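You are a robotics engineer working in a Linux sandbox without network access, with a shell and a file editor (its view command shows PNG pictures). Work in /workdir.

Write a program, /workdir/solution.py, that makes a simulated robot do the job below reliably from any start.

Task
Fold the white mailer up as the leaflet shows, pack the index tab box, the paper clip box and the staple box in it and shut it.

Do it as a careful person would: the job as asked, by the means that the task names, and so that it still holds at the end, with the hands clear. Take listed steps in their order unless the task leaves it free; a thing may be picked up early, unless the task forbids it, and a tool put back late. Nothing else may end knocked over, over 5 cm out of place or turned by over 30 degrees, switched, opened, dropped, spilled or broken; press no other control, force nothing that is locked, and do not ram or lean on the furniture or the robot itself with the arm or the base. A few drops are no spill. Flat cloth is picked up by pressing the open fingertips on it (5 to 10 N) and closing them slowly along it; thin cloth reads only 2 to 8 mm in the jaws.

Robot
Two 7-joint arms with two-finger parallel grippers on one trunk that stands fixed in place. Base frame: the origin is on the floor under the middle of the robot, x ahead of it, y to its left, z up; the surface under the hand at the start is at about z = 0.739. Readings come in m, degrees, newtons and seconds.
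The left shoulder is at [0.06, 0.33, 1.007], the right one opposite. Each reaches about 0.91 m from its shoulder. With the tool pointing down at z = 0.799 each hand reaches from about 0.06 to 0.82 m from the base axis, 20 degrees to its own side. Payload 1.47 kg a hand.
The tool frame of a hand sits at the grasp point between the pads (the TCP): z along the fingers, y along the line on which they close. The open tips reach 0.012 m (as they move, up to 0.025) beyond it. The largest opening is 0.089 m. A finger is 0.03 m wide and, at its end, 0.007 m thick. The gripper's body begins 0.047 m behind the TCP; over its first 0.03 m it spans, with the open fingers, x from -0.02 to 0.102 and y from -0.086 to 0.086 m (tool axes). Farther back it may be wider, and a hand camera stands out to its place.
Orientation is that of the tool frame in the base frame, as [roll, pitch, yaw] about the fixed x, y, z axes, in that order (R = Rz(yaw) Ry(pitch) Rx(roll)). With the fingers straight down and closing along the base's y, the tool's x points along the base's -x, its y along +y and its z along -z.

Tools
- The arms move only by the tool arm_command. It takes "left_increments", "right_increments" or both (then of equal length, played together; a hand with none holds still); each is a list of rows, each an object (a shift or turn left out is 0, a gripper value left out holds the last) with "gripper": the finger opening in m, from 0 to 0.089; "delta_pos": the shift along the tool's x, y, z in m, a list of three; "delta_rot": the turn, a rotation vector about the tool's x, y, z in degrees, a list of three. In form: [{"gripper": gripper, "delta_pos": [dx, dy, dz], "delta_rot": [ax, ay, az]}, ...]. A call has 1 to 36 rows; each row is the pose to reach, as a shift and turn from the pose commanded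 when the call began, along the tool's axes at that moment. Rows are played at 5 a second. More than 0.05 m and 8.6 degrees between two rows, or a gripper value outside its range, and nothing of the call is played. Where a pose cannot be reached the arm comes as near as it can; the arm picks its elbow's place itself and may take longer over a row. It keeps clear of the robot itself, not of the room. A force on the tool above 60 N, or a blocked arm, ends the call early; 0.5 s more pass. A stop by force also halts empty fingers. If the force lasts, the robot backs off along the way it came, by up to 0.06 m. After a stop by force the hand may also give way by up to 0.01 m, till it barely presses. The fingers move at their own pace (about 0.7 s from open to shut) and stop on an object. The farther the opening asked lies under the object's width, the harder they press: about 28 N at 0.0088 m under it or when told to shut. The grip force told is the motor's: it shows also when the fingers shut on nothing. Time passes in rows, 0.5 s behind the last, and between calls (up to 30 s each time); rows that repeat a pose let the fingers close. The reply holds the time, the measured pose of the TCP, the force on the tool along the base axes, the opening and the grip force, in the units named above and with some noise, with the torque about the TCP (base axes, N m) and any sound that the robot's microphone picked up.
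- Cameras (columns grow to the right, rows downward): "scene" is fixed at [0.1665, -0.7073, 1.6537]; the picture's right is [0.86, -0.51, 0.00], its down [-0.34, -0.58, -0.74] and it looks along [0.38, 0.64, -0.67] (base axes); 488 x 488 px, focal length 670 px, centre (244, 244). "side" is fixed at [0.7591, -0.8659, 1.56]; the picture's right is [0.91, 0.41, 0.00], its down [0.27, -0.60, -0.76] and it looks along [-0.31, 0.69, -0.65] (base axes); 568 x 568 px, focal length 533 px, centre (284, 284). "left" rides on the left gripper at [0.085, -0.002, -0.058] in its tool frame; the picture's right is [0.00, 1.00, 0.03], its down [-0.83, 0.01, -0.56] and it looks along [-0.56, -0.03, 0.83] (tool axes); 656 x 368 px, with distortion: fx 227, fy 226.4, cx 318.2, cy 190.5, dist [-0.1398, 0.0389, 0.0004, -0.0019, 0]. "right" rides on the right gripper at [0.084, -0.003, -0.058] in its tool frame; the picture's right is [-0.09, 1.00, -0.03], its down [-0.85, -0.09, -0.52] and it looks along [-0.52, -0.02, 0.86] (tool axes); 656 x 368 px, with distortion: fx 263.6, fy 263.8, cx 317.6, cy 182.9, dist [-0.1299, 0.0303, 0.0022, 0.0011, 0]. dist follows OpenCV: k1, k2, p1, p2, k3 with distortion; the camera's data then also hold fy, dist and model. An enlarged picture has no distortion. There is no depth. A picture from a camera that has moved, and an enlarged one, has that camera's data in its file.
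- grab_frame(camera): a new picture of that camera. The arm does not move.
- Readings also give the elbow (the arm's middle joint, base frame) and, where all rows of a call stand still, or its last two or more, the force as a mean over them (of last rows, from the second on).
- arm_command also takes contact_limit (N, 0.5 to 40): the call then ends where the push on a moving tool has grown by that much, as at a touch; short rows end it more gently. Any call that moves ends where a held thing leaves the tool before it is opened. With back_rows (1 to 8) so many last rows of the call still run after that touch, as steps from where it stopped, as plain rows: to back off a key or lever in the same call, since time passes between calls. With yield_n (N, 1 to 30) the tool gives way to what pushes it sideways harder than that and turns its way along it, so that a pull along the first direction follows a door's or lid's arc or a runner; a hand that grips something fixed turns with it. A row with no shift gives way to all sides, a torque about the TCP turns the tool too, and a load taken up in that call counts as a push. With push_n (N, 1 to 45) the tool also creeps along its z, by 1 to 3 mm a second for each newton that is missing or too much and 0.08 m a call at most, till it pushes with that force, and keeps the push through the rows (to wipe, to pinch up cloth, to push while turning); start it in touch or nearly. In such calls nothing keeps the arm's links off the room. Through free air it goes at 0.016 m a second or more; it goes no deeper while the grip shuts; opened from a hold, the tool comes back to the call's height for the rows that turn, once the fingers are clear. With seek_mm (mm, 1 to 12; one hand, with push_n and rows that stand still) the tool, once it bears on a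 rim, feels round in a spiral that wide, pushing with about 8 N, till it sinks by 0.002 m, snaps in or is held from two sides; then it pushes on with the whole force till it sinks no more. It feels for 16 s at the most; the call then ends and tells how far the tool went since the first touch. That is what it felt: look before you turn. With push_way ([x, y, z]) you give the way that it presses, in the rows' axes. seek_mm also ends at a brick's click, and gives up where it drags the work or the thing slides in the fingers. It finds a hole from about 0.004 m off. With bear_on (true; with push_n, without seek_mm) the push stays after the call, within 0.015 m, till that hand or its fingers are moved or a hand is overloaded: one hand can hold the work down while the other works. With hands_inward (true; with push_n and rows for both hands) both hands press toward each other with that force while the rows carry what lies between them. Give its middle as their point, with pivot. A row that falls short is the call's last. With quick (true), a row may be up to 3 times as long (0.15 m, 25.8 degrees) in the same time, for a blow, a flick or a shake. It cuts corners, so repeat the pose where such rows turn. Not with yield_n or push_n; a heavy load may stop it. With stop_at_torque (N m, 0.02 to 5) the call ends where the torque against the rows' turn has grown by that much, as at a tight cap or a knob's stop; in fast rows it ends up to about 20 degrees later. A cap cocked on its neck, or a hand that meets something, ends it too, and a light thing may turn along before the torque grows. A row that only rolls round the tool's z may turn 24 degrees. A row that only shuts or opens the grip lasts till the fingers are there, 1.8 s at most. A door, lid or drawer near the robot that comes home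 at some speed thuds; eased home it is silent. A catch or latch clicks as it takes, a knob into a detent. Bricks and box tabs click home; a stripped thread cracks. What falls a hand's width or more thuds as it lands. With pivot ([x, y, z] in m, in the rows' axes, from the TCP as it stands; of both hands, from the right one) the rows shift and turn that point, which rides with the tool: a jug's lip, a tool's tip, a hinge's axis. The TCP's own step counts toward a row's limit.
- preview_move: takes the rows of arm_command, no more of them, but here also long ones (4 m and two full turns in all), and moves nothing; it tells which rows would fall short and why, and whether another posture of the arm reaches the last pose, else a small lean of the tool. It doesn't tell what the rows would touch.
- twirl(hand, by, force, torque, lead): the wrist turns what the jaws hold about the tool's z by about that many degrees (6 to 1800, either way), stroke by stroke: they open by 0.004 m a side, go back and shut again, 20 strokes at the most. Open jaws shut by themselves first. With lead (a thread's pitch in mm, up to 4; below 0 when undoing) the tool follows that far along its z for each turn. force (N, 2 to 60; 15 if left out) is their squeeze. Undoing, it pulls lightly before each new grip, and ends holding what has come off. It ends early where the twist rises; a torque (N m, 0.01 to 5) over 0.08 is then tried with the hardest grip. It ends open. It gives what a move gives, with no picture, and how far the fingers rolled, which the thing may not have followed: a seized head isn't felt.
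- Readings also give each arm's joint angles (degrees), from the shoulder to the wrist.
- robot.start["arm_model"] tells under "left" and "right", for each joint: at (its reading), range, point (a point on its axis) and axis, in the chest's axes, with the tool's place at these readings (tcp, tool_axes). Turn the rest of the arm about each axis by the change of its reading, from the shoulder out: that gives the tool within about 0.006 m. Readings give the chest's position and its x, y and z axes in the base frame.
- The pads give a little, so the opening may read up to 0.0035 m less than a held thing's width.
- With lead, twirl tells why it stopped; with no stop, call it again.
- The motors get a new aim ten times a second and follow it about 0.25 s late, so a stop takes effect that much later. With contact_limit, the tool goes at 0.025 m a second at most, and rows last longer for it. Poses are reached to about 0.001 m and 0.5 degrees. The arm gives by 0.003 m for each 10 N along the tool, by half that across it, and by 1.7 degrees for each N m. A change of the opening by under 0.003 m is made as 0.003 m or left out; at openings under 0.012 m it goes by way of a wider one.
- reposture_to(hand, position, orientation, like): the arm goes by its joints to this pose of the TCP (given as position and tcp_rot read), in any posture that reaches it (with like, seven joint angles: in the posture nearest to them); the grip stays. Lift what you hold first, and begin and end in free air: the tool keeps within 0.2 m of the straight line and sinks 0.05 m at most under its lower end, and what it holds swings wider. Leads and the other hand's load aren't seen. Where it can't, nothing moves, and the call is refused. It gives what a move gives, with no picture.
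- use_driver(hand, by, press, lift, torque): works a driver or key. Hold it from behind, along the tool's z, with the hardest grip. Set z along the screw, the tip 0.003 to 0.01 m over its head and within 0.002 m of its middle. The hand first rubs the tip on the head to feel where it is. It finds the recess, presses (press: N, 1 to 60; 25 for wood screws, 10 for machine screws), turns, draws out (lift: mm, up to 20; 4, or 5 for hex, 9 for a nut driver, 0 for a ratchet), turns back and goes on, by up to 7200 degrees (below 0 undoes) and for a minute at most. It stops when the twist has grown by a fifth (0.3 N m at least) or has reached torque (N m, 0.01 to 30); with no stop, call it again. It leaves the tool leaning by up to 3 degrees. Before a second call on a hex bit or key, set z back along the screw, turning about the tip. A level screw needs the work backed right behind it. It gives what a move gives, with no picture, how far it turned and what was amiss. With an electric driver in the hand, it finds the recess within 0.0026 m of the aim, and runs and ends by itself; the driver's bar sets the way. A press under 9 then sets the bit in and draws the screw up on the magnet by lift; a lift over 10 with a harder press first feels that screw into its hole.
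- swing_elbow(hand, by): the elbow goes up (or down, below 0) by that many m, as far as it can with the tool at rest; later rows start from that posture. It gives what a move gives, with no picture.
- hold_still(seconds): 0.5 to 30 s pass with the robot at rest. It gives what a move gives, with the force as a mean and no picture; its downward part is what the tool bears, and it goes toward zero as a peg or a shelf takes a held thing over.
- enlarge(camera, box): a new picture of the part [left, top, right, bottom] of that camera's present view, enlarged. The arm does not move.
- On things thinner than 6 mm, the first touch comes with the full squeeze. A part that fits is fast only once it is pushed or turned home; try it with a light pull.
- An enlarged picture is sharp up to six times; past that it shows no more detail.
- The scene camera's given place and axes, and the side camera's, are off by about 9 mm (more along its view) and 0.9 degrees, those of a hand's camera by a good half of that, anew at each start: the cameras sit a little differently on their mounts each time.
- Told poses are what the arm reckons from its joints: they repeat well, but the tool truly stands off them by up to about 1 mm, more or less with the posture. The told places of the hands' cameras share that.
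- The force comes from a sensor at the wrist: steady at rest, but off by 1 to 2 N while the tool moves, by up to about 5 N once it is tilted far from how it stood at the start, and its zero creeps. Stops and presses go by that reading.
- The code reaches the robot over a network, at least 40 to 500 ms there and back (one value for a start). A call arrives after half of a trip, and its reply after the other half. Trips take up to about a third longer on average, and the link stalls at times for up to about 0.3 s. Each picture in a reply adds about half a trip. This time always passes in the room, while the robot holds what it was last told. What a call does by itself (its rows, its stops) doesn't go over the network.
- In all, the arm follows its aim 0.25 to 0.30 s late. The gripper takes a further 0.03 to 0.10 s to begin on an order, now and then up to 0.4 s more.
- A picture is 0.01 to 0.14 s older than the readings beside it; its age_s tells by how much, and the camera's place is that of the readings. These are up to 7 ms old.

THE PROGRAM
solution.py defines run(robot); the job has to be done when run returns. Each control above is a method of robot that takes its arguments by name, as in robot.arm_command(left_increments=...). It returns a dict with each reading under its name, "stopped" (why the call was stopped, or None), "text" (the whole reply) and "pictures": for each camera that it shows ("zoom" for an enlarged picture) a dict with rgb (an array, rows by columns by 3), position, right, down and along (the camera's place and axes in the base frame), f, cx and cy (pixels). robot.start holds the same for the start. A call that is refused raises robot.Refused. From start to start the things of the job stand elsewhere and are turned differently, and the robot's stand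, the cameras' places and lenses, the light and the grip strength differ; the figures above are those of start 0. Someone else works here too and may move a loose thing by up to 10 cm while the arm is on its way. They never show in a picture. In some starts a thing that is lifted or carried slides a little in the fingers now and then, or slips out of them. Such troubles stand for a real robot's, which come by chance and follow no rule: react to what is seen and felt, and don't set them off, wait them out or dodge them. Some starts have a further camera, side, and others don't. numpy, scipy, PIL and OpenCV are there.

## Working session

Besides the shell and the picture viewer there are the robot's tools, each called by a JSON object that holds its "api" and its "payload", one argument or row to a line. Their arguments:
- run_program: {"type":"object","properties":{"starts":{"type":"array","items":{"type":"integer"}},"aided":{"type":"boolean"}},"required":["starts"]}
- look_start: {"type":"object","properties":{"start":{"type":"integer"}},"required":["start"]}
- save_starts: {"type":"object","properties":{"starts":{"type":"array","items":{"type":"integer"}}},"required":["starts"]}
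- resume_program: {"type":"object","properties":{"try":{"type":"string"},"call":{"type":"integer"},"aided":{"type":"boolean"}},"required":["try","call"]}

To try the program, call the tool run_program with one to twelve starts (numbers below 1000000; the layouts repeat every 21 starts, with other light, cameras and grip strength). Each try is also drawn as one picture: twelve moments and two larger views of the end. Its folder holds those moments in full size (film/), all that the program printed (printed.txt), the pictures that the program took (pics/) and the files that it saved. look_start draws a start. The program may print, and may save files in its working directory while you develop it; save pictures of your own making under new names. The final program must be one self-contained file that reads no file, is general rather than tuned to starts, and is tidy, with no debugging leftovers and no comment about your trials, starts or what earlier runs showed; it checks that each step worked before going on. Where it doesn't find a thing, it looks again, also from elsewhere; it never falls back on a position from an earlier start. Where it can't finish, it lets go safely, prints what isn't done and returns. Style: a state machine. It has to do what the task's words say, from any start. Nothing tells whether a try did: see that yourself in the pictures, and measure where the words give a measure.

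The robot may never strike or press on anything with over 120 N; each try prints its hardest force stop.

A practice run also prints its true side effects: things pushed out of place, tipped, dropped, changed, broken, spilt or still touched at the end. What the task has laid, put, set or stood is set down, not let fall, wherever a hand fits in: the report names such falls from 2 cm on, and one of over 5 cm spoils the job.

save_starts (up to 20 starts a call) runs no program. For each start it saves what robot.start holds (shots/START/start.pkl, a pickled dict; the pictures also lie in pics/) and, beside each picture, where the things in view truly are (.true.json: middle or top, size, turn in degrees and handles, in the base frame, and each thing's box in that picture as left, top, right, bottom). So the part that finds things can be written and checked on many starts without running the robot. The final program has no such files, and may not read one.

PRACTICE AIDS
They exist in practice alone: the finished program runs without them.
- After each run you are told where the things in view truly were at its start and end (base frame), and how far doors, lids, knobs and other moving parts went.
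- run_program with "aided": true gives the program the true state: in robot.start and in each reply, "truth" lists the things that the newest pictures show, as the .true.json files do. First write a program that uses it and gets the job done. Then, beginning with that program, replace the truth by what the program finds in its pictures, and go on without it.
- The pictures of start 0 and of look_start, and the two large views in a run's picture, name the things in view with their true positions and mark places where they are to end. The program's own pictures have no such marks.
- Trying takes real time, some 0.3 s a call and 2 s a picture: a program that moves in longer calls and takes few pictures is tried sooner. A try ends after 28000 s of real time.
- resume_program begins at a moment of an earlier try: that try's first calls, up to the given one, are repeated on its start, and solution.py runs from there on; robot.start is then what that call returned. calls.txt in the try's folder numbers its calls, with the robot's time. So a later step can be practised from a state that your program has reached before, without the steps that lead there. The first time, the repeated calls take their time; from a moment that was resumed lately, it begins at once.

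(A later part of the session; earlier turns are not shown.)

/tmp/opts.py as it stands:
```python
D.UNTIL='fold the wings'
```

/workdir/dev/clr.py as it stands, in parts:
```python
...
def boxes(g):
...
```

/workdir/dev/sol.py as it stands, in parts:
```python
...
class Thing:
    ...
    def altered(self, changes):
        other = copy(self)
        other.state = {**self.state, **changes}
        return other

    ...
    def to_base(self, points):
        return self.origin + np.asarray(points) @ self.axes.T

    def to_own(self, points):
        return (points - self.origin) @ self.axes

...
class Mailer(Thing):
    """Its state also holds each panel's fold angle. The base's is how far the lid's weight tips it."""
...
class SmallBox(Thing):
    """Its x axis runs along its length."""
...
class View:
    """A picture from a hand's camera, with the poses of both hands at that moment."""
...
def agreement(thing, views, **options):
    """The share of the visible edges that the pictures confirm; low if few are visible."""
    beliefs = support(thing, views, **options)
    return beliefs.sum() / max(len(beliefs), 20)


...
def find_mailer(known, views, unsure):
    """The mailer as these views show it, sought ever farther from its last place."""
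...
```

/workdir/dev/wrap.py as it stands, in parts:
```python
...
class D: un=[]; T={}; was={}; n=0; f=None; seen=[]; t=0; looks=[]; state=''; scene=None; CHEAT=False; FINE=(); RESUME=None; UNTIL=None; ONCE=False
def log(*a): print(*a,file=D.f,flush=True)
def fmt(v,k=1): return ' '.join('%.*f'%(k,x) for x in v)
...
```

```bash
cd /workdir && sed -n '466,500p' runs/121_start327/calls.txt | cut -c1-220; cat dev/mk.sh dev/build.sh; cat dev/wrap.py
```

```text
466 734.3 s arm_command
467 735.7 s arm_command
468 735.8 s grab_frame
469 736.0 s grab_frame
470 737.5 s arm_command
471 740.5 s arm_command
472 742.3 s arm_command
473 743.6 s reposture_to
474 745.8 s arm_command
475 747.7 s arm_command
476 747.9 s grab_frame
477 749.3 s arm_command
478 750.9 s arm_command
479 751.1 s grab_frame
480 752.4 s arm_command
481 753.3 s arm_command
482 753.4 s grab_frame
483 755.0 s arm_command
484 756.6 s arm_command
485 756.8 s grab_frame
486 758.2 s arm_command
487 759.0 s arm_command
488 759.1 s grab_frame
489 760.6 s arm_command
490 762.2 s arm_command
491 762.3 s grab_frame
492 763.7 s arm_command
493 764.5 s arm_command
494 764.7 s grab_frame
495 766.1 s arm_command
496 767.7 s arm_command
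497 767.8 s grab_frame
498 769.2 s arm_command
499 770.1 s arm_command
500 770.2 s grab_frame
#!/bin/bash
# dev build: dev/mk.sh "D.CHEAT=True; ..."
echo "$1" > /tmp/opts.py; /workdir/dev/build.sh /workdir/dev/wrap.py /tmp/opts.py
#!/bin/bash
# dev/build.sh [extra files]: concatenate the sources into solution.py (and dev/sol.py for offline tests)
cd /workdir; cat src/[a-z]_*.py > dev/sol.py; cat dev/sol.py "$@" > solution.py; python3 -m py_compile solution.py


# ================= DEV WRAPPER (never in the final program)
import pickle, traceback, time, glob, sys
class D: un=[]; T={}; was={}; n=0; f=None; seen=[]; t=0; looks=[]; state=''; scene=None; CHEAT=False; FINE=(); RESUME=None; UNTIL=None; ONCE=False
def log(*a): print(*a,file=D.f,flush=True)
def fmt(v,k=1): return ' '.join('%.*f'%(k,x) for x in v)
TN={'front wall':'front','back wall':'back','lid':'lid','tuck flap':'tuck'}
for _s,_k in((1,'right '),(-1,'left ')): TN.update({_k+a:(b,_s) for a,b in(('front ear','front ear'),('back ear','back ear'),('outer wall','outer'),('wall top','rim'),('inner wall','inner'),('lid wing','wing'))})
def short(k): return k if isinstance(k,str) else ''.join(w[0] for w in k[0].split())+'+-'[k[1]<0]
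def true_state():
    t=D.T.get('white mailer')
    if not t: return {}
    return dict(x=t['centre'][0],y=t['centre'][1],yaw=t['yaw'],**{}) | {TN[k]:v['now'] for k,v in D.T.items() if k in TN}
class Spy:
    def __init__(s,r): s.r=r; s.start=r.start; s.Refused=r.Refused; s.note(r.start)
    def note(s,r):
        D.t=r.get('time',D.t); D.seen=[]
        for t in r.get('truth',[]): k=t['name'].replace('white mailer ',''); D.T[k]=t; D.seen.append(k)
    def __getattr__(s,name):
        def call(**kw):
            try: r=getattr(s.r,name)(**kw)
            except s.Refused as e: log('  REFUSED',name,str(e)[:150]); raise
            D.n+=1; s.note(r)
            if name=='grab_frame': return r
            fr=[f for f in traceback.extract_stack() if f.name not in('call','command','play','go','fly','take')][-1]
            msg='#%d t=%.0f %s'%(D.n,D.t,fr.name); m=D.scene and D.scene.mailer
            for h in('left','right'):
                if h+'_increments' in kw or kw.get('hand')==h:
                    R=Rotation.from_euler('xyz',r[h+'_tcp_rot'],degrees=True).as_matrix(); tip=np.array(r[h+'_position'])+(D.scene.hands[1 if h=='left' else -1].errors[6:] if D.scene else 0)+R[:,2]*tip_length(r[h+'_opening']); F=np.array(r[h+'_ft_force'])
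                    msg+=' %s(%s) F(%s)'%(h[0].upper(),fmt((m.to_own(tip) if m else tip)*1000),fmt(F@m.axes if m else F,0))+(' o%.1f'%(r[h+'_opening']*1000)+('/%.0f'%r[h+'_grasp_force'] if r[h+'_grasp_force']>.5 else '') if r[h+'_opening']>.0004 else '')
            ex=' '.join(l for l in r['text'].split('\n') if not l.startswith(('left_','right_','chest','time','left joints','right joints','stops so far')))
            for u,v in(('the force on the tool changed by as much as was asked','TOUCH'),("; the commanded pose now lies on the row's line, as far along as the tool got",''),('hand out of reach, approached as far as the arm can','SHORT'),(' (1 is at the shoulder)',''),('; the commanded pose is now the measured one','')): ex=ex.replace(u,v)
            ch=[]
            for k,v in true_state().items():
                if abs(v-D.was.get(k,0))>(.0015 if k in('x','y') else 1.5): D.was[k]=v; ch.append('%s=%.0f'%(short(k),v*1000 if k in('x','y') else v))
            for k in BOX_SIZES:
                if k in D.T and norm(np.subtract(D.T[k]['centre'],D.was.get(k,0)))>.0015: D.was[k]=D.T[k]['centre']; ch.append('%s(%s y%d t%d)'%(k[:3],fmt(np.array(D.was[k])*1000,0),D.T[k]['yaw'],D.T[k]['tilt']))
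            if fr.name in D.FINE: ch=['%s=%.1f'%(short(TN[k]),D.T[k]['now']) for k in D.seen if k in TN and short(TN[k])[0] not in 'wlt']
            log(msg,ex[:160],'|',*ch)
            return r
        return call
def _wrap():
    look,locate,check,locate_box=Hands.look,Scene.locate,Scene.check,Scene.locate_box
    def look2(s,*sides):
        V=look(s,*sides); m=D.scene.mailer
        D.looks.append(dict(n=D.n,state=D.state,views=[(v.picture,v.errors.copy(),[tuple(h) for h in v.hands]) for v in V],prior=m and dict(m.state),true=true_state(),T=dict(D.T),fresh=[TN[k] for k in D.seen if k in TN],unsure=D.un,locked=m and set(m.locked),boxes={k:dict(b.state) for k,b in D.scene.boxes.items()}))
        return V
    def diff(s):
        t=true_state(); m=s.mailer
        if not t: return fmt([m['x']*1000,m['y']*1000,m['yaw']])+' '+' '.join('%s=%.0f'%(short(k),m[k]) for k in PANELS if abs(m[k]-D.was.get(k,0))>3 and not D.was.update({k:m[k]}))
        return 'err(%s) '%fmt([(m['x']-t['x'])*1000,(m['y']-t['y'])*1000,wrap(m['yaw']-t['yaw'])])+' '.join('%s=%.0f/%.0f'%(short(k),m[k],t[k]) for k in PANELS if k in t and abs(m[k]-t[k])>4)
    def cheat(s):
        t=true_state(); m=s.mailer
        if D.CHEAT: m.state.update({k:v for k,v in t.items() if abs(wrap(m[k]-v))>(.003 if k in('x','y') else 2 if k=='yaw' else 8)})
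    def locate2(s,*a,**k):
        D.un=list(a[0]) if a else []
        try: r=locate(s,*a,**k)
        except Failure:
            log('  LOOK%d FAILED'%(len(D.looks)-1))
            if not D.CHEAT: raise
            r=0
        log('  look%d %.2f'%(len(D.looks)-1,agreement(s.mailer,s.views)),diff(s)); cheat(s); return r
    def check2(s,folds,*a,**k):
        try: check(s,folds,*a,**k)
        except Failure as e:
            log('  CHECK FAILED',e)
            if not D.CHEAT: raise
        log('  check',*['%s=%.0f/%.0f'%(short(k),s.mailer[k],true_state().get(k,0)) for k in folds]); cheat(s)
        if D.CHEAT and any(not v[1]-5<=s.mailer[k]<=v[2]+5 for k,v in folds.items()): raise Failure('truly out of range')
    def box2(s,name,views):
        r=locate_box(s,name,views); b=s.boxes[name]; t=D.T.get(name)
        if r or traceback.extract_stack()[-2].name!='intruders': log('  box%d'%(len(D.looks)-1),name[:5],r,'%.2f'%sureness(b,views,s.mailer),fmt(b.origin*1000,0),t and 'err(%s) %.1f size %s'%(fmt((b.origin-t['centre'])[:2]*1000),wrap(2*(b['yaw']-t['yaw']))/2,fmt((b.size-t['size'])*1000)))
        return r
    Hands.look,Scene.locate,Scene.check,Scene.locate_box=look2,locate2,check2,box2
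    def spy(name,action):
        def act(scene,hands):
            D.scene=scene; D.state=name
            if D.RESUME:
                if name!=D.RESUME[1]: return
                S=pickle.load(open('/workdir/runs/%s/state_%s.pkl'%(D.RESUME[0],name),'rb')); D.RESUME=None; D.n=S['n']
                scene.mailer=Mailer(0,0,0,0).altered(S['mailer']); scene.mailer.locked=S.get('locked',{'base'}); scene.boxes={k:SmallBox(k,0,0,0,0).altered(v) for k,v in S['boxes'].items()}; scene.packed=[scene.boxes[k] for k in S['packed']]
                scene.plan=Plan(scene.mailer['z'],0.005); scene.margin=S['margin']; scene.work_place=scene.mailer.altered({})
                for side,(mount,aim,on) in S['arms'].items(): hands[side].errors[:len(mount)]=mount; hands[side].aim=Pose(*aim); hands[side].bearing_on=on
            log('==',name,'call',D.n,'t=%.0f'%D.t,*([fmt(a.errors*np.repeat([1e3,1,1e3],3))+' |' for a in hands.arms.values()] if name in('calibrate','lift the front wall') else []))
            if scene.mailer and not glob.glob('state_%s.pkl'%name): pickle.dump(dict(n=D.n,mailer=scene.mailer.state,locked=scene.mailer.locked,boxes={k:b.state for k,b in scene.boxes.items()},packed=[b.name for b in scene.packed],margin=scene.margin,arms={s:(hands[s].errors,tuple(hands[s].aim),hands[s].bearing_on) for s in SIDES}),open('state_%s.pkl'%name,'wb'))
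            if name==D.UNTIL: raise KeyboardInterrupt
            try: return action(scene,hands)
            except Failure as e:
                log('!! FAILURE',name,':',e)
                if D.ONCE: raise KeyboardInterrupt
                raise
        return act
    for k,v in STATES.items(): STATES[k]=v._replace(action=spy(k,v.action))
_keep0=keep_order
def keep_order(scene,hands):
    if not D.RESUME: _keep0(scene,hands)
_run=run
def run(robot):
    D.f=open('log.txt','w'); _wrap(); t0=time.time()
    try: _run(Spy(robot)); log('== END')
    except KeyboardInterrupt: pass
    except Failure: pass
    except Exception: log('!! CRASH',traceback.format_exc()[-900:])
    finally:
        log('== time %.0f real %.0f cpu %.0f'%(D.t,time.time()-t0,time.process_time()))
        for L in D.looks: L['views']=[({**p,'rgb':cv2.imencode('.png',p['rgb'])[1]},m,h) for p,m,h in L['views']]
        pickle.dump(D.looks,open('looks.pkl','wb'))
```

```bash
cd /workdir && cat src/c_model.py src/h_lid.py
```

```text
# ---------------------------------------------------------------- the things

ROUGH_DESK_HEIGHT = 0.74                # where the search begins; the true height is seen and then felt
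BOARD = 0.003
SPACING = 0.004                         # between the points that stand for an edge
BOX_SIZES = {'index tab box': (0.090, 0.050, 0.016), 'paper clip box': (0.070, 0.046, 0.017),
             'staple box': (0.066, 0.038, 0.016)}
BOX_HUES = {'index tab box': (-0.3, 0.95), 'paper clip box': (-0.75, -0.65), 'staple box': (0.7, 0)}


def along_edges(corners):
    """Points along a line through the corners, and the line's direction at each."""
    points, ways = [], []
    for a, b in zip(corners, corners[1:]):
        count = max(1, int(norm(b - a) / SPACING))
        points += [a + (b - a) * (i + 0.5) / count for i in range(count)]
        ways += [unit(b - a)] * count
    return np.array(points), np.array(ways)


class Panel:
    """A panel of the flat blank. Its corners, in mm, begin with the two ends of its hinge."""

    def __init__(self, parent, corners):
        corners = np.c_[corners, np.zeros(len(corners))] / 1000
        if np.cross(corners[1] - corners[0], corners[2] - corners[1])[2] < 0:
            corners = np.roll(corners[::-1], 2, axis=0)
        self.parent, self.corners = parent, corners
        self.hull = ConvexHull(corners[:, :2]).equations
        self.crease = along_edges(corners[:2])
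        self.cut = along_edges(np.roll(corners, -1, axis=0))

    def covers(self, points, margin=0):
        return (points[:, :2] @ self.hull[:, :2].T + self.hull[:, 2]).max(axis=1) < margin


def lay_out_blank():
    def across(parent, *half):
        other = [(-x, y) for x, y in half]
        return Panel(parent, other[:1] + list(half) + other[:0:-1])

    panels = {'base': across(None, (93, 54), (93, -54)),
              'front': across('base', (90.5, -54), (90.5, -119), (10, -119), (8.7, -113.3), (3, -109)),
              'back': across('base', (90.5, 54), (90.5, 119.5)),
              'lid': across('back', (82.5, 119.5), (82.5, 223.3)),
              'tuck': across('lid', (77, 223.3), (77, 266), (73.5, 275), (68.5, 279.7), (60, 283))}
    for side in SIDES:
        ear = np.array([(90.5, 118), (90.5, 56.5), (141, 56.5), (141, 101), (116, 116)])
        for name, parent, corners in (
                ('front ear', 'front', ear * (1, -1)),
                ('back ear', 'back', ear),
                ('outer', 'base', [(93, 55), (93, -55), (158.5, -55), (158.5, 55)]),
                ('rim', ('outer', side), [(158.5, 52), (158.5, -52), (165, -52), (165, 52)]),
                ('inner', ('rim', side), [(165, 51.5), (165, -51.5), (229.4, -49), (229.4, 49)]),
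                ('wing', 'lid', [(82.5, 217), (82.5, 121), (103, 127.5), (119, 138.7), (130.7, 152.7),
                                 (138.3, 165.5), (138.3, 197)])):
            panels[name, side] = Panel(parent, np.array(corners) * (side, 1))
    for name, panel in panels.items():
        for child in panels.values():
            if child.parent == name:
                free = ~child.covers(panel.cut[0], 0.0005)
                panel.cut = panel.cut[0][free], panel.cut[1][free]
    return panels


PANELS = lay_out_blank()


class Thing:
    """Something that stands on a level surface. Its state holds all that pictures can tell."""

    def __init__(self, x, y, z, yaw):
        self.state = dict(x=x, y=y, z=z, yaw=yaw)

    def __getitem__(self, key):
        return self.state[key]

    def altered(self, changes):
        other = copy(self)
        other.state = {**self.state, **changes}
        return other

    @property
    def origin(self):
        return np.array([self['x'], self['y'], self['z']])

    @property
    def axes(self):
        return rot(UP, self['yaw'])

    def to_base(self, points):
        return self.origin + np.asarray(points) @ self.axes.T

    def to_own(self, points):
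        return (points - self.origin) @ self.axes

    def pose(self, point, R, g=0, spot=(0, 0, 0), side=1):
        """The pose that puts a spot, measured from between the fingertips, at one's own point.

        For side -1 it is the mirror image of that pose."""
        tcp = point - R @ (UP * tip_length(g) + spot)
        return Pose(self.to_base(tcp * (side, 1, 1)), self.axes @ mirror(side, R), g)

    def outline(self):
        return self.edges()[0][:, :2]


class Mailer(Thing):
    """Its state also holds each panel's fold angle. The base's is how far the lid's weight tips it."""

    def __init__(self, x, y, z, yaw):
        super().__init__(x, y, z, yaw)
        self.state.update(dict.fromkeys(PANELS, 0))
        self.locked = set()

    def lock(self, angles):
        """Note the angles of panels that can move no more."""
        self.state.update(angles)
        self.locked.update(angles)

    def frames(self):
        """For each panel, the turn and shift from the flat blank to the base frame."""
        frames = {None: (self.axes, self.origin + UP * BOARD / 2)}
        for name, panel in PANELS.items():
            R, t = frames[panel.parent]
            turn = rot(panel.crease[1][0], self[name])
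            frames[name] = R @ turn, t + R @ (panel.corners[0] - turn @ panel.corners[0])
        return frames

    def edges(self):
        """Points in the middle of the board along all cuts and creases, with direction and normal."""
        frames, parts = self.frames(), []
        for name, panel in PANELS.items():
            R, t = frames[name]
            halfway = unit(R[:, 2] + frames[panel.parent][0][:, 2] * 1.001)
            for (points, ways), normal in (panel.cut, R[:, 2]), (panel.crease, halfway):
                parts.append((points @ R.T + t, ways @ R.T, np.tile(normal, (len(points), 1))))
        return [np.concatenate(column) for column in zip(*parts)]

    def hides(self, points, eye):
        hidden = np.zeros(len(points), bool)
        frames = self.frames()
        for name, panel in PANELS.items():
            R, t = frames[name]
            a, b = (points - t) @ R, (eye - t) @ R
            hidden |= (a[:, 2] * b[2] < 0) & panel.covers(a + (b - a) * a[:, 2:] / (a[:, 2:] - b[2] + 1e-12))
        return hidden

    def sight(self, eye, only=PANELS):
        """Which edge points show, their direction, and the near and far side of the cut face."""
        points, ways, normals = self.edges()
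        counts = [len(line[0]) for panel in PANELS.values() for line in (panel.cut, panel.crease)]
        is_cut = np.repeat([True, False] * len(PANELS), counts)
        wanted = np.repeat([name in only and shows for name in PANELS for shows in (True, self[name] > 40)], counts)
        face = normals * np.sign(np.sum((eye - points) * normals, axis=1))[:, None] * BOARD / 2
        open_cut = is_cut & (np.sum((eye - points) * np.cross(ways, normals), axis=1) > 0)
        near, far = points + face, points + face * np.where(open_cut, -1, 1)[:, None]
        wanted[wanted] = ~self.hides(near[wanted], eye)
        return wanted, ways, near, far


class SmallBox(Thing):
    """Its x axis runs along its length."""

    def __init__(self, name, x, y, z, yaw):
        super().__init__(x, y, z, yaw)
        self.name = name
        self.state.update(scale=1, height=BOX_SIZES[name][2])

    @property
    def size(self):
        return np.r_[np.array(BOX_SIZES[self.name][:2]) * self['scale'], self['height']]

    def edges(self):
        """Points along the twelve edges, with direction and the normals of the two faces."""
        parts = []
        for (way, u, v, count), i, j in product(((X, Y, UP, 14), (Y, X, UP, 9), (UP, X, Y, 3)), SIDES, SIDES):
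            points = np.outer((np.arange(count) + 0.5) / count - 0.5, way) + (i * u + j * v + UP) / 2
            parts.append([self.to_base(points * self.size)]
                         + [np.tile(self.axes @ w, (count, 1)) for w in (way, i * u, j * v)])
        return [np.concatenate(column) for column in zip(*parts)]

    def sight(self, eye):
        """Which edge points make up the outline, their direction, and points just outside them."""
        points, ways, *normals = self.edges()
        first, second = (np.sum((eye - points) * normal, axis=1) > 0 for normal in normals)
        return first ^ second, ways, points, points + sum(normals) * 1e-4


# ---------------------------------------------------------------- the lid

HALF_SHUT = 42                          # the wings are in the tray and the tuck flap still swings free


def on_lid(lid, x, along, under=0):
    """A point by the lid, which leans forward by this angle."""
    return (0, 0.055, 0.067) + rot(X, lid) @ (x, -under, along)


def on_tuck(lid, tuck, x, along, over=0):
    return on_lid(lid, x, 0.1038 + along * cos(tuck) + over * sin(tuck), along * sin(tuck) - over * cos(tuck))


def wing_pose(mailer, side, lid, wing, g, up=0, out=0):
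    point = on_lid(lid, 0.0825 + 0.036 * cos(wing) + out, 0.066 + up, 0.036 * sin(wing))
    return mailer.pose(point, rot(X, lid) @ hand_axes(-wing), g, side=side)


def saddle(mailer, lid, tuck, on=0.055, out=0.042, gap=0, x=0.01):
    """Open jaws astride the tuck flap's crease: one fingertip on the lid, the other on the flap."""
    a, b = on_lid(lid, x, on, -BOARD / 2), on_tuck(lid, tuck, x, out, BOARD / 2)
    R = rot(X, bearing(((b - a)[2], (a - b)[1])) - 90) @ hand_axes(0)
    return mailer.pose((a + b) / 2 - R[:, 2] * gap, R, min(norm(b - a), WIDEST))


def fold_wings(scene, hands):
    """Pinch both wings, turn them in and lead them into the tray with the lid half shut."""
    mailer = scene.mailer

    def both(*keys):
        return {side: [wing_pose(mailer, side, lid, max(wing, mailer['wing', side]), *more)
                       for lid, wing, *more in keys] for side in SIDES}

    scene.turn_hands({side: mailer.pose([0.2, -0.08, 0], hand_axes(-90), side=side) for side in SIDES})
    scene.approach(lambda: {side: [scene.ready(side)] for side in SIDES})
    start = mailer['lid'] + mailer['back'] - 90
    if start > 36 or mailer['tuck'] > 20:
        return
    hands.fly({side: [mailer.pose([0.15, -0.03, 0.19], hand_axes(-60), 0.04, side=side), *way]
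               for side, way in both((start, 0, 0.04, 0.045)).items()})
    hands.play(both((start, 0, 0.04, 0.02), (start, 0, 0.04), (start, 0, 0), (start, 0, 0)))
    check_pinch(hands, *SIDES)
    hands.play(both(*((start, wing, 0) for wing in np.linspace(8, 97, 12))))
    hands.play(both(*((lid, 97, 0) for lid in np.linspace(start, HALF_SHUT + 1, 8))))
    mailer.state.update({'back': 91, 'lid': HALF_SHUT, ('wing', 1): 90, ('wing', -1): 90})


def tucked(mailer):
    _, y, z = on_tuck(mailer['lid'], mailer['tuck'], 0, 0.06)
    return y > -0.062 and z < 0.06


def fold_tuck(scene, hands):
    """Fold the tuck flap with the right hand and pass it to the left. One holds the mailer throughout."""
    mailer = scene.mailer

    def off_wing(side):
        hands.go(side, *(wing_pose(mailer, side, HALF_SHUT, 92, *key)
                         for key in ((0,), (0.016,), (0.016, 0.035), (0.016, 0.04, 0.08))))

    def pinch(lid, tuck, g, x=0.058):
        R = rot(X, min(lid + tuck, 122)) @ hand_axes(180, 90, 0)
        return mailer.pose(on_tuck(lid, tuck, x, 0.034), R, g, side=-1)

    if tucked(mailer):
        return
    by_wings = hands[1].pinches()
    if by_wings:
        off_wing(-1)
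    else:
        hold_wall(scene, hands, 1, 30)
    lid, start = mailer['lid'], max(mailer['tuck'], 0)
    g = 0.05 - 0.03 * sin(start)
    hands.fly({-1: [pinch(lid, start, g, x) for x in (0.16, 0.1 if by_wings else 0.115)]})
    scene.locate()
    hands.go(-1, *(pinch(lid, start, opening) for opening in (g, 0, 0)))
    check_pinch(hands, -1)
    if by_wings:
        off_wing(1)
    else:
        hands.go(-1, *(pinch(angle, start, 0) for angle in np.linspace(lid, HALF_SHUT, 6)))
        hands.lift_off(1)
    astride_crease = partial(saddle, mailer, HALF_SHUT, out=0.036)
    hands.fly({1: [mailer.pose([0.17, -0.02, 0.18], hand_axes(-45)), astride_crease(start, gap=0.04, x=0.08),
                   astride_crease(start, gap=0.015)]})
    hands.go(1, astride_crease(start))
    mailer.state.update(lid=HALF_SHUT, tuck=72)
    mailer.lock({('wing', side): 88.5 for side in SIDES})
    angles = np.linspace(start + 8, 80, 11)
    hands.play({1: [astride_crease(tuck - 8) for tuck in angles], -1: [pinch(HALF_SHUT, tuck, 0) for tuck in angles]})
    hands.go(1, saddle(mailer, HALF_SHUT, 80))
    hands.go(-1, pinch(HALF_SHUT, 80, 0.014))
    hands.go(-1, pinch(HALF_SHUT, 80, 0.014, 0.1))
    hands.fly({-1: [on_wall(mailer, -1, 0.03, 0.03)._replace(g=0.014)]})


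def tuck_in(scene, hands):
    """Lead the tuck flap in behind the front wall, and the lid on till it stays down."""
    mailer = scene.mailer

    def on_top(lid, gap=0):
        return pad_pose(mailer, on_lid(lid, 0.01, 0.06, -BOARD / 2) + UP * gap, hand_axes(0, 20, -90), Y, 0.07)

    hold_wall(scene, hands, -1, 32)
    if tucked(mailer):
        return
    hands.go(1, *(saddle(mailer, *key) for key in ((44, 88), (46, 96), (48, 104), (50, 111))), step=0.012)
    mailer.state.update(lid=48, tuck=110)
    scene.locate()
    hands.go(1, *(saddle(mailer, *key) for key in (
        (50, 111), (54, 112, 0.057), (58, 112, 0.059, 0.04), (62, 111, 0.06, 0.037), (68, 106, 0.06, 0.031),
        (71, 102, 0.06, 0.028), (74, 98, 0.06, 0.025))))
    hands.go(1, *map(on_top, (78, 82, 86)))
    hands.fly({1: [on_top(86, 0.025), on_top(86, 0.09)]})
    mailer.state.update(lid=80, tuck=98)
    scene.locate(['lid'])
    if not tucked(mailer):
        raise Failure('it stays outside the front wall')


def press_lid(scene, hands):
    mailer = scene.mailer

    def finger(lid, gap, x=0):
        return fingertip(mailer, on_lid(lid, x, 0.085, -BOARD / 2 - gap), rot(X, lid) @ Y, hand_axes(0))

    hands.fly({1: [finger(mailer['lid'], gap) for gap in (0.05, 0.045, 0.04, 0.02)]})
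    hands.go(1, *(finger(lid, -0.002) for lid in np.linspace(min(mailer['lid'], 85), 90, 6)))
    hands.go(1, finger(90, -0.009), step=0.002)
    hands.go(1, finger(90, 0), finger(90, 0.05, 0.05))
    hands.lift_off(-1)
    hands.fly({side: [scene.ready(side)] for side in SIDES})
    mailer.state.update(tuck=90)
    scene.check({'lid': (90, 85, 100)})
```

```bash
cd /workdir
cat > /tmp/exp.py <<'E'
D.UNTIL='pack the paper clip box'; D.ONCE=True
_fit=fit
def fit(thing,views,doubts,*a,**k):
    o=thing.origin; _fit(thing,views,doubts,*a,**k)
    if traceback.extract_stack()[-2].name=='lower_into_tray': log('  HELD shift',fmt((thing.origin-o)@D.scene.mailer.axes*1000),'size',fmt(thing.size*1000),'true',fmt(D.scene.mailer.to_own(np.array(D.T[thing.name]['centre']))*1000),fmt(np.array(D.T[thing.name]['size'])*1000))
_lp=lies_packed
def lies_packed(scene,hands,name,side):
    r=_lp(scene,hands,name,side); b=scene.boxes[name]
    log('  PACKED',r,fmt(scene.mailer.to_own(b.origin)*1000),'size',fmt(b.size*1000),'true',fmt(scene.mailer.to_own(np.array(D.T[name]['centre']))*1000),fmt(np.array(D.T[name]['size'])*1000))
    return r
E
dev/build.sh dev/wrap.py /tmp/exp.py
```

```text
(no output)
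```

{"api": "run_program", "payload": {
  "starts": [327,323],
  "aided": true
}}

```text
start 327: the program ran to its end; ended at 695 s after 467 calls; force stops 0; side effects: none; picture: runs/122_start327/film.png
truly, at the start (base frame, m): white mailer middle [0.513, 0.039, 0.737], turned -90.0 degrees; index tab box middle [0.878, -0.277, 0.743], turned -166.0 degrees; white mailer inside top [0.517, 0.039, 0.739], turned -90.0 degrees; paper clip box middle [0.651, -0.209, 0.744], turned 108.0 degrees; staple box middle [0.388, 0.296, 0.744], turned -135.0 degrees; white mailer left front ear middle [0.428, 0.153, 0.737], turned to -0.0 degrees (shut 90.0, open 0.0); white mailer left wall top middle [0.513, 0.201, 0.737], turned to 0.0 degrees (shut 90.0, open 0.0); white mailer left inner wall middle [0.513, 0.236, 0.737], turned to 0.0 degrees (shut 90.0, open 0.0); white mailer left outer wall middle [0.513, 0.165, 0.737], turned to -0.0 degrees (shut 90.0, open 0.0); white mailer right inner wall middle [0.513, -0.158, 0.737], turned to 0.0 degrees (shut 90.0, open 0.0); white mailer right wall top middle [0.513, -0.123, 0.737], turned to 0.0 degrees (shut 90.0, open 0.0); white mailer front wall middle [0.427, 0.039, 0.737], turned to 0.0 degrees (shut 90.0, open 0.0); white mailer right outer wall middle [0.513, -0.087, 0.737], turned to -0.0 degrees (shut 90.0, open 0.0); white mailer right front ear middle [0.428, -0.075, 0.737], turned to -0.0 degrees (shut 90.0, open 0.0); white mailer left back ear middle [0.598, 0.152, 0.737], turned to 0.0 degrees (shut 90.0, open 0.0); white mailer right back ear middle [0.598, -0.075, 0.737], turned to 0.0 degrees (shut 90.0, open 0.0)
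truly, at the end (base frame, m): white mailer middle [0.449, -0.001, 0.737], turned 90.0 degrees; index tab box middle [0.447, -0.002, 0.746], turned -180.0 degrees; white mailer inside top [0.445, -0.001, 0.739], turned 90.0 degrees; paper clip box middle [0.56, -0.439, 0.744], turned 84.0 degrees; staple box middle [0.388, 0.296, 0.744], turned -135.0 degrees; white mailer front wall middle [0.503, -0.001, 0.77], turned to 89.4 degrees (shut 90.0, open 0.0); white mailer tuck flap middle [0.389, -0.001, 0.936], turned to -1.4 degrees (shut 90.0, open 0.0); white mailer lid middle [0.393, -0.001, 0.855], turned to -1.3 degrees (shut 90.0, open 0.0); white mailer right wall top middle [0.449, 0.089, 0.802], turned to 92.8 degrees (shut 90.0, open 0.0); white mailer left wall top middle [0.449, -0.091, 0.802], turned to 93.2 degrees (shut 90.0, open 0.0); white mailer right front ear middle [0.479, 0.089, 0.769], turned to 89.5 degrees (shut 90.0, open 0.0); white mailer left front ear middle [0.48, -0.091, 0.769], turned to 89.5 degrees (shut 90.0, open 0.0); white mailer right inner wall middle [0.449, 0.086, 0.77], turned to 86.6 degrees (shut 90.0, open 0.0); white mailer left inner wall middle [0.449, -0.087, 0.77], turned to 86.2 degrees (shut 90.0, open 0.0); white mailer right lid wing middle [0.393, 0.105, 0.855], turned to 0.9 degrees (shut 90.0, open 0.0); white mailer left lid wing middle [0.393, -0.107, 0.855], turned to 0.6 degrees (shut 90.0, open 0.0)
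truly, parts that move: white mailer left front ear turns from 90 (shut) to 0 (open) degrees: -0 at the start, -15.7 to 172 on the way, 89.5 at the end; white mailer left wall top turns from 90 (shut) to 0 (open) degrees: 0 at the start, 0 to 99.2 on the way, 93.2 at the end; white mailer left inner wall turns from 90 (shut) to 0 (open) degrees: 0 at the start, 0 to 108.1 on the way, 86.2 at the end; white mailer left outer wall turns from 90 (shut) to 0 (open) degrees: -0 at the start, -0.1 to 90.5 on the way, 89.6 at the end; white mailer right inner wall turns from 90 (shut) to 0 (open) degrees: 0 at the start, 0 to 108.5 on the way, 86.6 at the end; white mailer right wall top turns from 90 (shut) to 0 (open) degrees: 0 at the start, 0 to 98.9 on the way, 92.8 at the end; white mailer front wall turns from 90 (shut) to 0 (open) degrees: 0 at the start, 0 to 143.7 on the way, 89.4 at the end; white mailer right outer wall turns from 90 (shut) to 0 (open) degrees: -0 at the start, -0.1 to 90.5 on the way, 89.6 at the end

start 323: the program ran to its end; ended at 680 s after 398 calls; force stops 0; side effects: none; picture: runs/122_start323/film.png
truly, at the start (base frame, m): white mailer middle [0.546, -0.181, 0.748], turned 82.0 degrees; index tab box middle [0.637, 0.094, 0.754], turned -111.0 degrees; white mailer inside top [0.543, -0.18, 0.749], turned 82.0 degrees; paper clip box middle [0.684, -0.465, 0.756], turned -133.0 degrees; staple box middle [0.59, -0.49, 0.755], turned 149.0 degrees; white mailer right back ear middle [0.478, -0.056, 0.748], turned to 0.0 degrees (shut 90.0, open 0.0); white mailer right lid wing middle [0.391, -0.052, 0.748], turned to 0.0 degrees (shut 90.0, open 0.0); white mailer right wall top middle [0.569,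 -0.02, 0.748], turned to 0.0 degrees (shut 90.0, open 0.0); white mailer right outer wall middle [0.564, -0.056, 0.748], turned to -0.0 degrees (shut 90.0, open 0.0); white mailer right inner wall middle [0.574, 0.015, 0.748], turned to 0.0 degrees (shut 90.0, open 0.0); white mailer left back ear middle [0.446, -0.281, 0.748], turned to 0.0 degrees (shut 90.0, open 0.0); white mailer back wall middle [0.461, -0.169, 0.748], turned to -0.0 degrees (shut 90.0, open 0.0); white mailer left lid wing middle [0.362, -0.262, 0.748], turned to 0.0 degrees (shut 90.0, open 0.0); white mailer lid middle [0.377, -0.157, 0.748], turned to -0.0 degrees (shut 90.0, open 0.0); white mailer left wall top middle [0.524, -0.341, 0.748], turned to 0.0 degrees (shut 90.0, open 0.0); white mailer left inner wall middle [0.519, -0.376, 0.748], turned to 0.0 degrees (shut 90.0, open 0.0)
truly, at the end (base frame, m): white mailer middle [0.451, 0.0, 0.748], turned 90.0 degrees; index tab box middle [0.45, 0.0, 0.757], turned 0.0 degrees; white mailer inside top [0.447, 0.0, 0.749], turned 90.0 degrees; paper clip box middle [0.684, -0.465, 0.756], turned -133.0 degrees; staple box middle [0.59, -0.49, 0.755], turned 149.0 degrees; white mailer front wall middle [0.505, 0.0, 0.78], turned to 89.4 degrees (shut 90.0, open 0.0); white mailer tuck flap middle [0.391, 0.0, 0.947], turned to -1.4 degrees (shut 90.0, open 0.0); white mailer lid middle [0.395, 0.0, 0.865], turned to -1.2 degrees (shut 90.0, open 0.0); white mailer right wall top middle [0.451, 0.09, 0.813], turned to 92.9 degrees (shut 90.0, open 0.0); white mailer left wall top middle [0.451, -0.09, 0.813], turned to 93.8 degrees (shut 90.0, open 0.0); white mailer right front ear middle [0.481, 0.09, 0.779], turned to 89.5 degrees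 (shut 90.0, open 0.0); white mailer left front ear middle [0.481, -0.09, 0.779], turned to 89.5 degrees (shut 90.0, open 0.0); white mailer right inner wall middle [0.451, 0.086, 0.781], turned to 86.4 degrees (shut 90.0, open 0.0); white mailer left inner wall middle [0.451, -0.087, 0.781], turned to 85.6 degrees (shut 90.0, open 0.0); white mailer right lid wing middle [0.395, 0.106, 0.865], turned to 1.4 degrees (shut 90.0, open 0.0); white mailer left lid wing middle [0.395, -0.106, 0.865], turned to 0.7 degrees (shut 90.0, open 0.0)
truly, parts that move: white mailer right back ear turns from 90 (shut) to 0 (open) degrees: 0 at the start, -18.6 to 156.3 on the way, 89.5 at the end; white mailer right lid wing turns from 90 (shut) to 0 (open) degrees: 0 at the start, 0 to 3.2 on the way, 1.4 at the end; white mailer right wall top turns from 90 (shut) to 0 (open) degrees: 0 at the start, 0 to 98.7 on the way, 92.9 at the end; white mailer right outer wall turns from 90 (shut) to 0 (open) degrees: -0 at the start, -0.4 to 90.4 on the way, 89.6 at the end; white mailer right inner wall turns from 90 (shut) to 0 (open) degrees: 0 at the start, 0 to 109.5 on the way, 86.4 at the end; white mailer left back ear turns from 90 (shut) to 0 (open) degrees: 0 at the start, -18.6 to 169.8 on the way, 89.5 at the end; white mailer back wall turns from 90 (shut) to 0 (open) degrees: -0 at the start, -0 to 144.6 on the way, 89.4 at the end; white mailer left lid wing turns from 90 (shut) to 0 (open) degrees: 0 at the start, 0 to 4.1 on the way, 0.7 at the end
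```

```bash
cd /workdir && for s in 327 323; do sed -n '/== pack the index/,$p' runs/122_start$s/log.txt | grep -v " pick_up " | cut -c1-200; done
```

```text
== pack the index tab box call 429 t=639
#430 t=644 rise L(212.1 -71.2 262.4) F(1 -1 1) R(-208.6 -71.3 263.0) F(0 -0 0)  |
#431 t=646 reach_for L(422.0 69.2 239.7) F(0 -0 0)  |
#432 t=648 unwind R(-353.9 -193.7 283.7) F(2 -0 1)  |
#433 t=649 unwind R(-354.2 -194.0 291.5) F(1 -1 1) o75.6  |
#434 t=652 reach_for R(-357.0 -264.7 62.4) F(1 -0 1) o75.6  |
  box61 index True 0.94 700 -360 736 err(1.3 -1.2) -0.1 size -1.4 -0.9 1.0
#436 t=654 reach_for R(-357.5 -265.9 37.1) F(1 -1 2) o76.0  |
#437 t=655 reach_for R(-357.2 -265.0 32.8) F(1 -1 1) o75.6  |
#438 t=657 reach_for R(-356.6 -264.6 11.2) F(1 -1 1) o75.6  |
  box62 index True 0.92 701 -360 736 err(1.6 -1.1) -0.1 size -1.9 -1.2 1.0
#454 t=680 lower_into_tray R(-0.1 -131.0 82.9) F(1 -1 1) o53.6/2  | ind(567 -1 820 y-180 t0)
#455 t=682 lower_into_tray R(-1.3 -13.3 82.7) F(1 -1 0) o53.6/2  | ind(449 -2 820 y-180 t0)
  look63 0.85 err(0.7 -0.3 -0.1) lid=16/-1 tuck=-18/-1 w+=-10/1 w-=-9/1
  HELD shift -0.2 1.3 0.0 size 96.9 53.8 16.0 true -0.7 0.7 84.2 97.0 54.0 15.0
#458 t=684 lower_into_tray R(-1.0 -13.2 78.6) F(1 -1 0) o53.6/2  | ind(449 -2 816 y-180 t0)
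#459 t=687 lower_into_tray R(-0.9 -11.0 14.7) F(1 -0 0) o53.6/2  | ind(447 -2 752 y-180 t0)
#460 t=688 set_down R(-0.8 -11.0 15.1) F(1 -1 0) o53.6/1  |
#461 t=690 set_down R(-0.8 -11.3 7.9) F(1 -1 0) o53.6/1 stopped in row 7 (right hand): TOUCH | ind(447 -2 747 y-180 t0)
#462 t=691 set_down R(-0.9 -11.5 9.9) F(1 -0 1) o63.1  |
#463 t=692 lower_into_tray R(-0.2 -18.4 83.6) F(1 -0 0) o63.6  |
#464 t=693 lies_packed R(0.3 -30.0 116.5) F(1 -1 1) o60.4  |
  look64 0.80 err(0.6 -0.3 0.0) lid=16/-1 tuck=-18/-1 w+=-10/1 w-=-8/1
#467 t=695 lies_packed R(-0.1 -110.1 165.6) F(1 -1 0) o60.4  |
  PACKED True -1.2 0.9 3.0 size 94.8 52.7 16.0 true -0.7 2.6 10.2 97.0 54.0 15.0
== pack the paper clip box call 467 t=695
== time 695 real 861 cpu 100
== pack the index tab box call 344 t=598
#345 t=601 rise L(210.8 -69.5 263.3) F(0 -1 2) R(-211.2 -69.2 263.4) F(-0 -0 -1)  |
#346 t=603 reach_for R(-420.5 70.9 230.1) F(0 -1 -0)  |
#347 t=605 unwind L(252.9 -211.0 284.2) F(0 -0 0)  |
#348 t=606 unwind L(252.9 -210.6 290.3) F(1 0 0) o74.0  |
#349 t=608 reach_for L(247.2 -250.4 61.9) F(0 -0 0) o74.0  |
  box52 index True 0.87 702 261 746 err(0.7 1.0) -0.1 size -2.0 -1.2 1.0
#351 t=611 reach_for L(247.2 -250.6 33.0) F(1 0 0) o74.0  |
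#352 t=614 reach_for L(247.1 -250.8 11.6) F(1 0 0) o74.0  |
  box53 index False 0.65 702 261 746 err(0.7 1.0) -0.1 size -2.0 -1.2 1.0
#354 t=616 reach_for L(246.7 -250.2 60.1) F(1 0 -0) o74.0  |
#355 t=617 reach_for L(247.7 -249.8 60.8) F(1 0 0) o74.0  |
  box54 index True 0.87 701 261 746 err(0.3 1.2) -0.2 size -1.8 -1.1 1.0
#357 t=619 reach_for L(248.0 -249.8 33.0) F(0 1 0) o74.0  |
#358 t=621 reach_for L(247.9 -250.2 11.2) F(1 0 0) o74.0  |
  box55 index False 0.64 701 261 746 err(0.3 1.2) -0.2 size -1.8 -1.1 1.0
#360 t=623 reach_for L(247.6 -249.8 61.4) F(1 0 -0) o74.0  |
#361 t=624 reach_for L(247.5 -249.9 61.3) F(1 0 0) o74.0  |
  box56 index True 0.88 701 261 746 err(0.4 0.8) -0.4 size -2.0 -1.2 1.0
#363 t=627 reach_for L(247.5 -250.0 33.3) F(1 0 0) o74.0  |
#364 t=629 reach_for L(247.5 -250.3 11.4) F(0 0 0) o74.0  |
  box57 index False 0.63 701 261 746 err(0.4 0.8) -0.4 size -2.0 -1.2 1.0
#366 t=631 reach_for L(247.9 -250.1 61.0) F(1 1 -0) o74.0  |
#367 t=633 reach_for L(247.5 -250.4 60.6) F(1 0 0) o74.0  |
  box58 index True 0.87 702 261 746 err(0.9 1.0) -0.2 size -2.0 -1.2 1.0
#369 t=636 reach_for L(247.8 -249.7 32.5) F(1 0 0) o74.0  |
#370 t=637 reach_for L(247.5 -250.7 11.1) F(1 -0 0) o74.0  |
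  box59 index True 0.65 702 261 746 err(0.9 1.3) -0.6 size -1.9 -1.2 1.0
#385 t=662 lower_into_tray L(0.4 -132.2 83.4) F(0 -0 -1) o53.6/3  | ind(570 0 831 y0 t0)
#386 t=664 lower_into_tray L(0.2 -14.7 83.2) F(1 0 -0) o53.6/2  | ind(453 0 831 y0 t0)
  look60 0.79 err(-0.3 0.7 0.4) 
  HELD shift 1.0 0.2 0.0 size 96.9 53.8 16.0 true -0.7 -2.2 84.7 97.0 54.0 15.0
#389 t=666 lower_into_tray L(-0.5 -13.5 79.7) F(1 0 -0) o53.6/2  | ind(452 -1 827 y0 t0)
#390 t=670 lower_into_tray L(0.3 -10.9 15.4) F(0 -0 0) o53.6/2  | ind(449 0 763 y0 t0)
#391 t=671 set_down L(0.3 -10.9 15.8) F(1 0 0) o53.6/3  |
#392 t=673 set_down L(-0.1 -11.2 9.3) F(0 0 1) o53.6/3 stopped in row 8 (left hand): TOUCH | ind(450 0 757 y0 t0)
#393 t=674 set_down L(-0.0 -11.4 11.0) F(1 0 0) o63.2  |
#394 t=676 lower_into_tray L(0.5 -16.7 82.7) F(1 0 -0) o63.2  |
#395 t=677 lies_packed L(-0.5 -30.5 116.6) F(0 0 0) o60.4  |
  look61 0.79 err(-0.4 0.3 0.5) 
#398 t=680 lies_packed L(0.3 -109.9 166.0) F(1 1 0) o60.4  |
  PACKED True -0.0 -0.1 3.0 size 94.9 52.7 16.0 true -0.3 0.6 10.7 97.0 54.0 15.0
== pack the paper clip box call 398 t=680
== time 680 real 817 cpu 72
```

```bash
cd /workdir
cat > /tmp/t1.py <<'E'
from sol import *
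import json,pickle
from PIL import Image
S=pickle.load(open('/workdir/runs/122_start327/state_pack the index tab box.pkl','rb'))
def view(n,side,g):
    p=json.load(open('/workdir/runs/121_start327/pics/%s.json'%n)); p={k:(np.array(v) if isinstance(v,list) else v) for k,v in p.items()}
    p['rgb']=np.array(Image.open('/workdir/runs/121_start327/pics/%s.png'%n).convert('RGB'))
    return View(p,S['arms'][side][0].copy(),[])
m=Mailer(0,0,0,0).altered(S['mailer']); m.locked=S['locked']; m.state.update({'lid':0,'tuck':0,('wing',1):0,('wing',-1):0})
for n,s in (('460_left',1),('461_right',-1),('488_right',-1),('498_right',-1),('508_left',1),('509_right',-1),('517_left',1),('721_left',1)):
    v=view(n,s,0.05); f=find_mailer(m,[v],())
    print(n,'tray %.1f %.1f %.1f agree %.2f'%(f['x']*1000,f['y']*1000,f['yaw'],agreement(f,[v])),end=' ')
    if n[:3] in('488','498','517','721'):
        z=0.078 if n[:3]=='488' else 0.003
        b=SmallBox('index tab box',*f.to_base([0,0,z]),f['yaw']+90); b.state.update(scale=97/90,height=0.015)
        fit(b,[v],dict(x=0.004,y=0.004,yaw=2),(16,8,3),behind=f); print('box',np.round(f.to_own(b.origin)*1000,1),'base',np.round(b.origin*1000,1),end='')
    print()
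E
dev/py /tmp/t1.py
```

```text
460_left tray 449.5 -0.8 90.1 agree 0.77 
461_right tray 449.0 -2.6 90.0 agree 0.85 
488_right tray 449.4 -1.5 90.1 agree 0.83 box [-0.7 -1.1 78. ] base [450.5  -2.2 813.8]
498_right tray 449.6 -1.6 90.2 agree 0.79 box [ 0.4 -0.3  3. ] base [449.9  -1.2 738.8]
508_left tray 449.6 -0.8 90.2 agree 0.77 
509_right tray 449.2 -1.9 90.0 agree 0.85 
517_left tray 449.3 -0.2 90.3 agree 0.77 box [ 0.3 -0.4  3. ] base [4.497e+02 1.000e-01 7.388e+02]
721_left tray 449.3 -0.3 90.3 agree 0.77 box [ 0.3 -0.4  3. ] base [449.7   0.  738.8]
```

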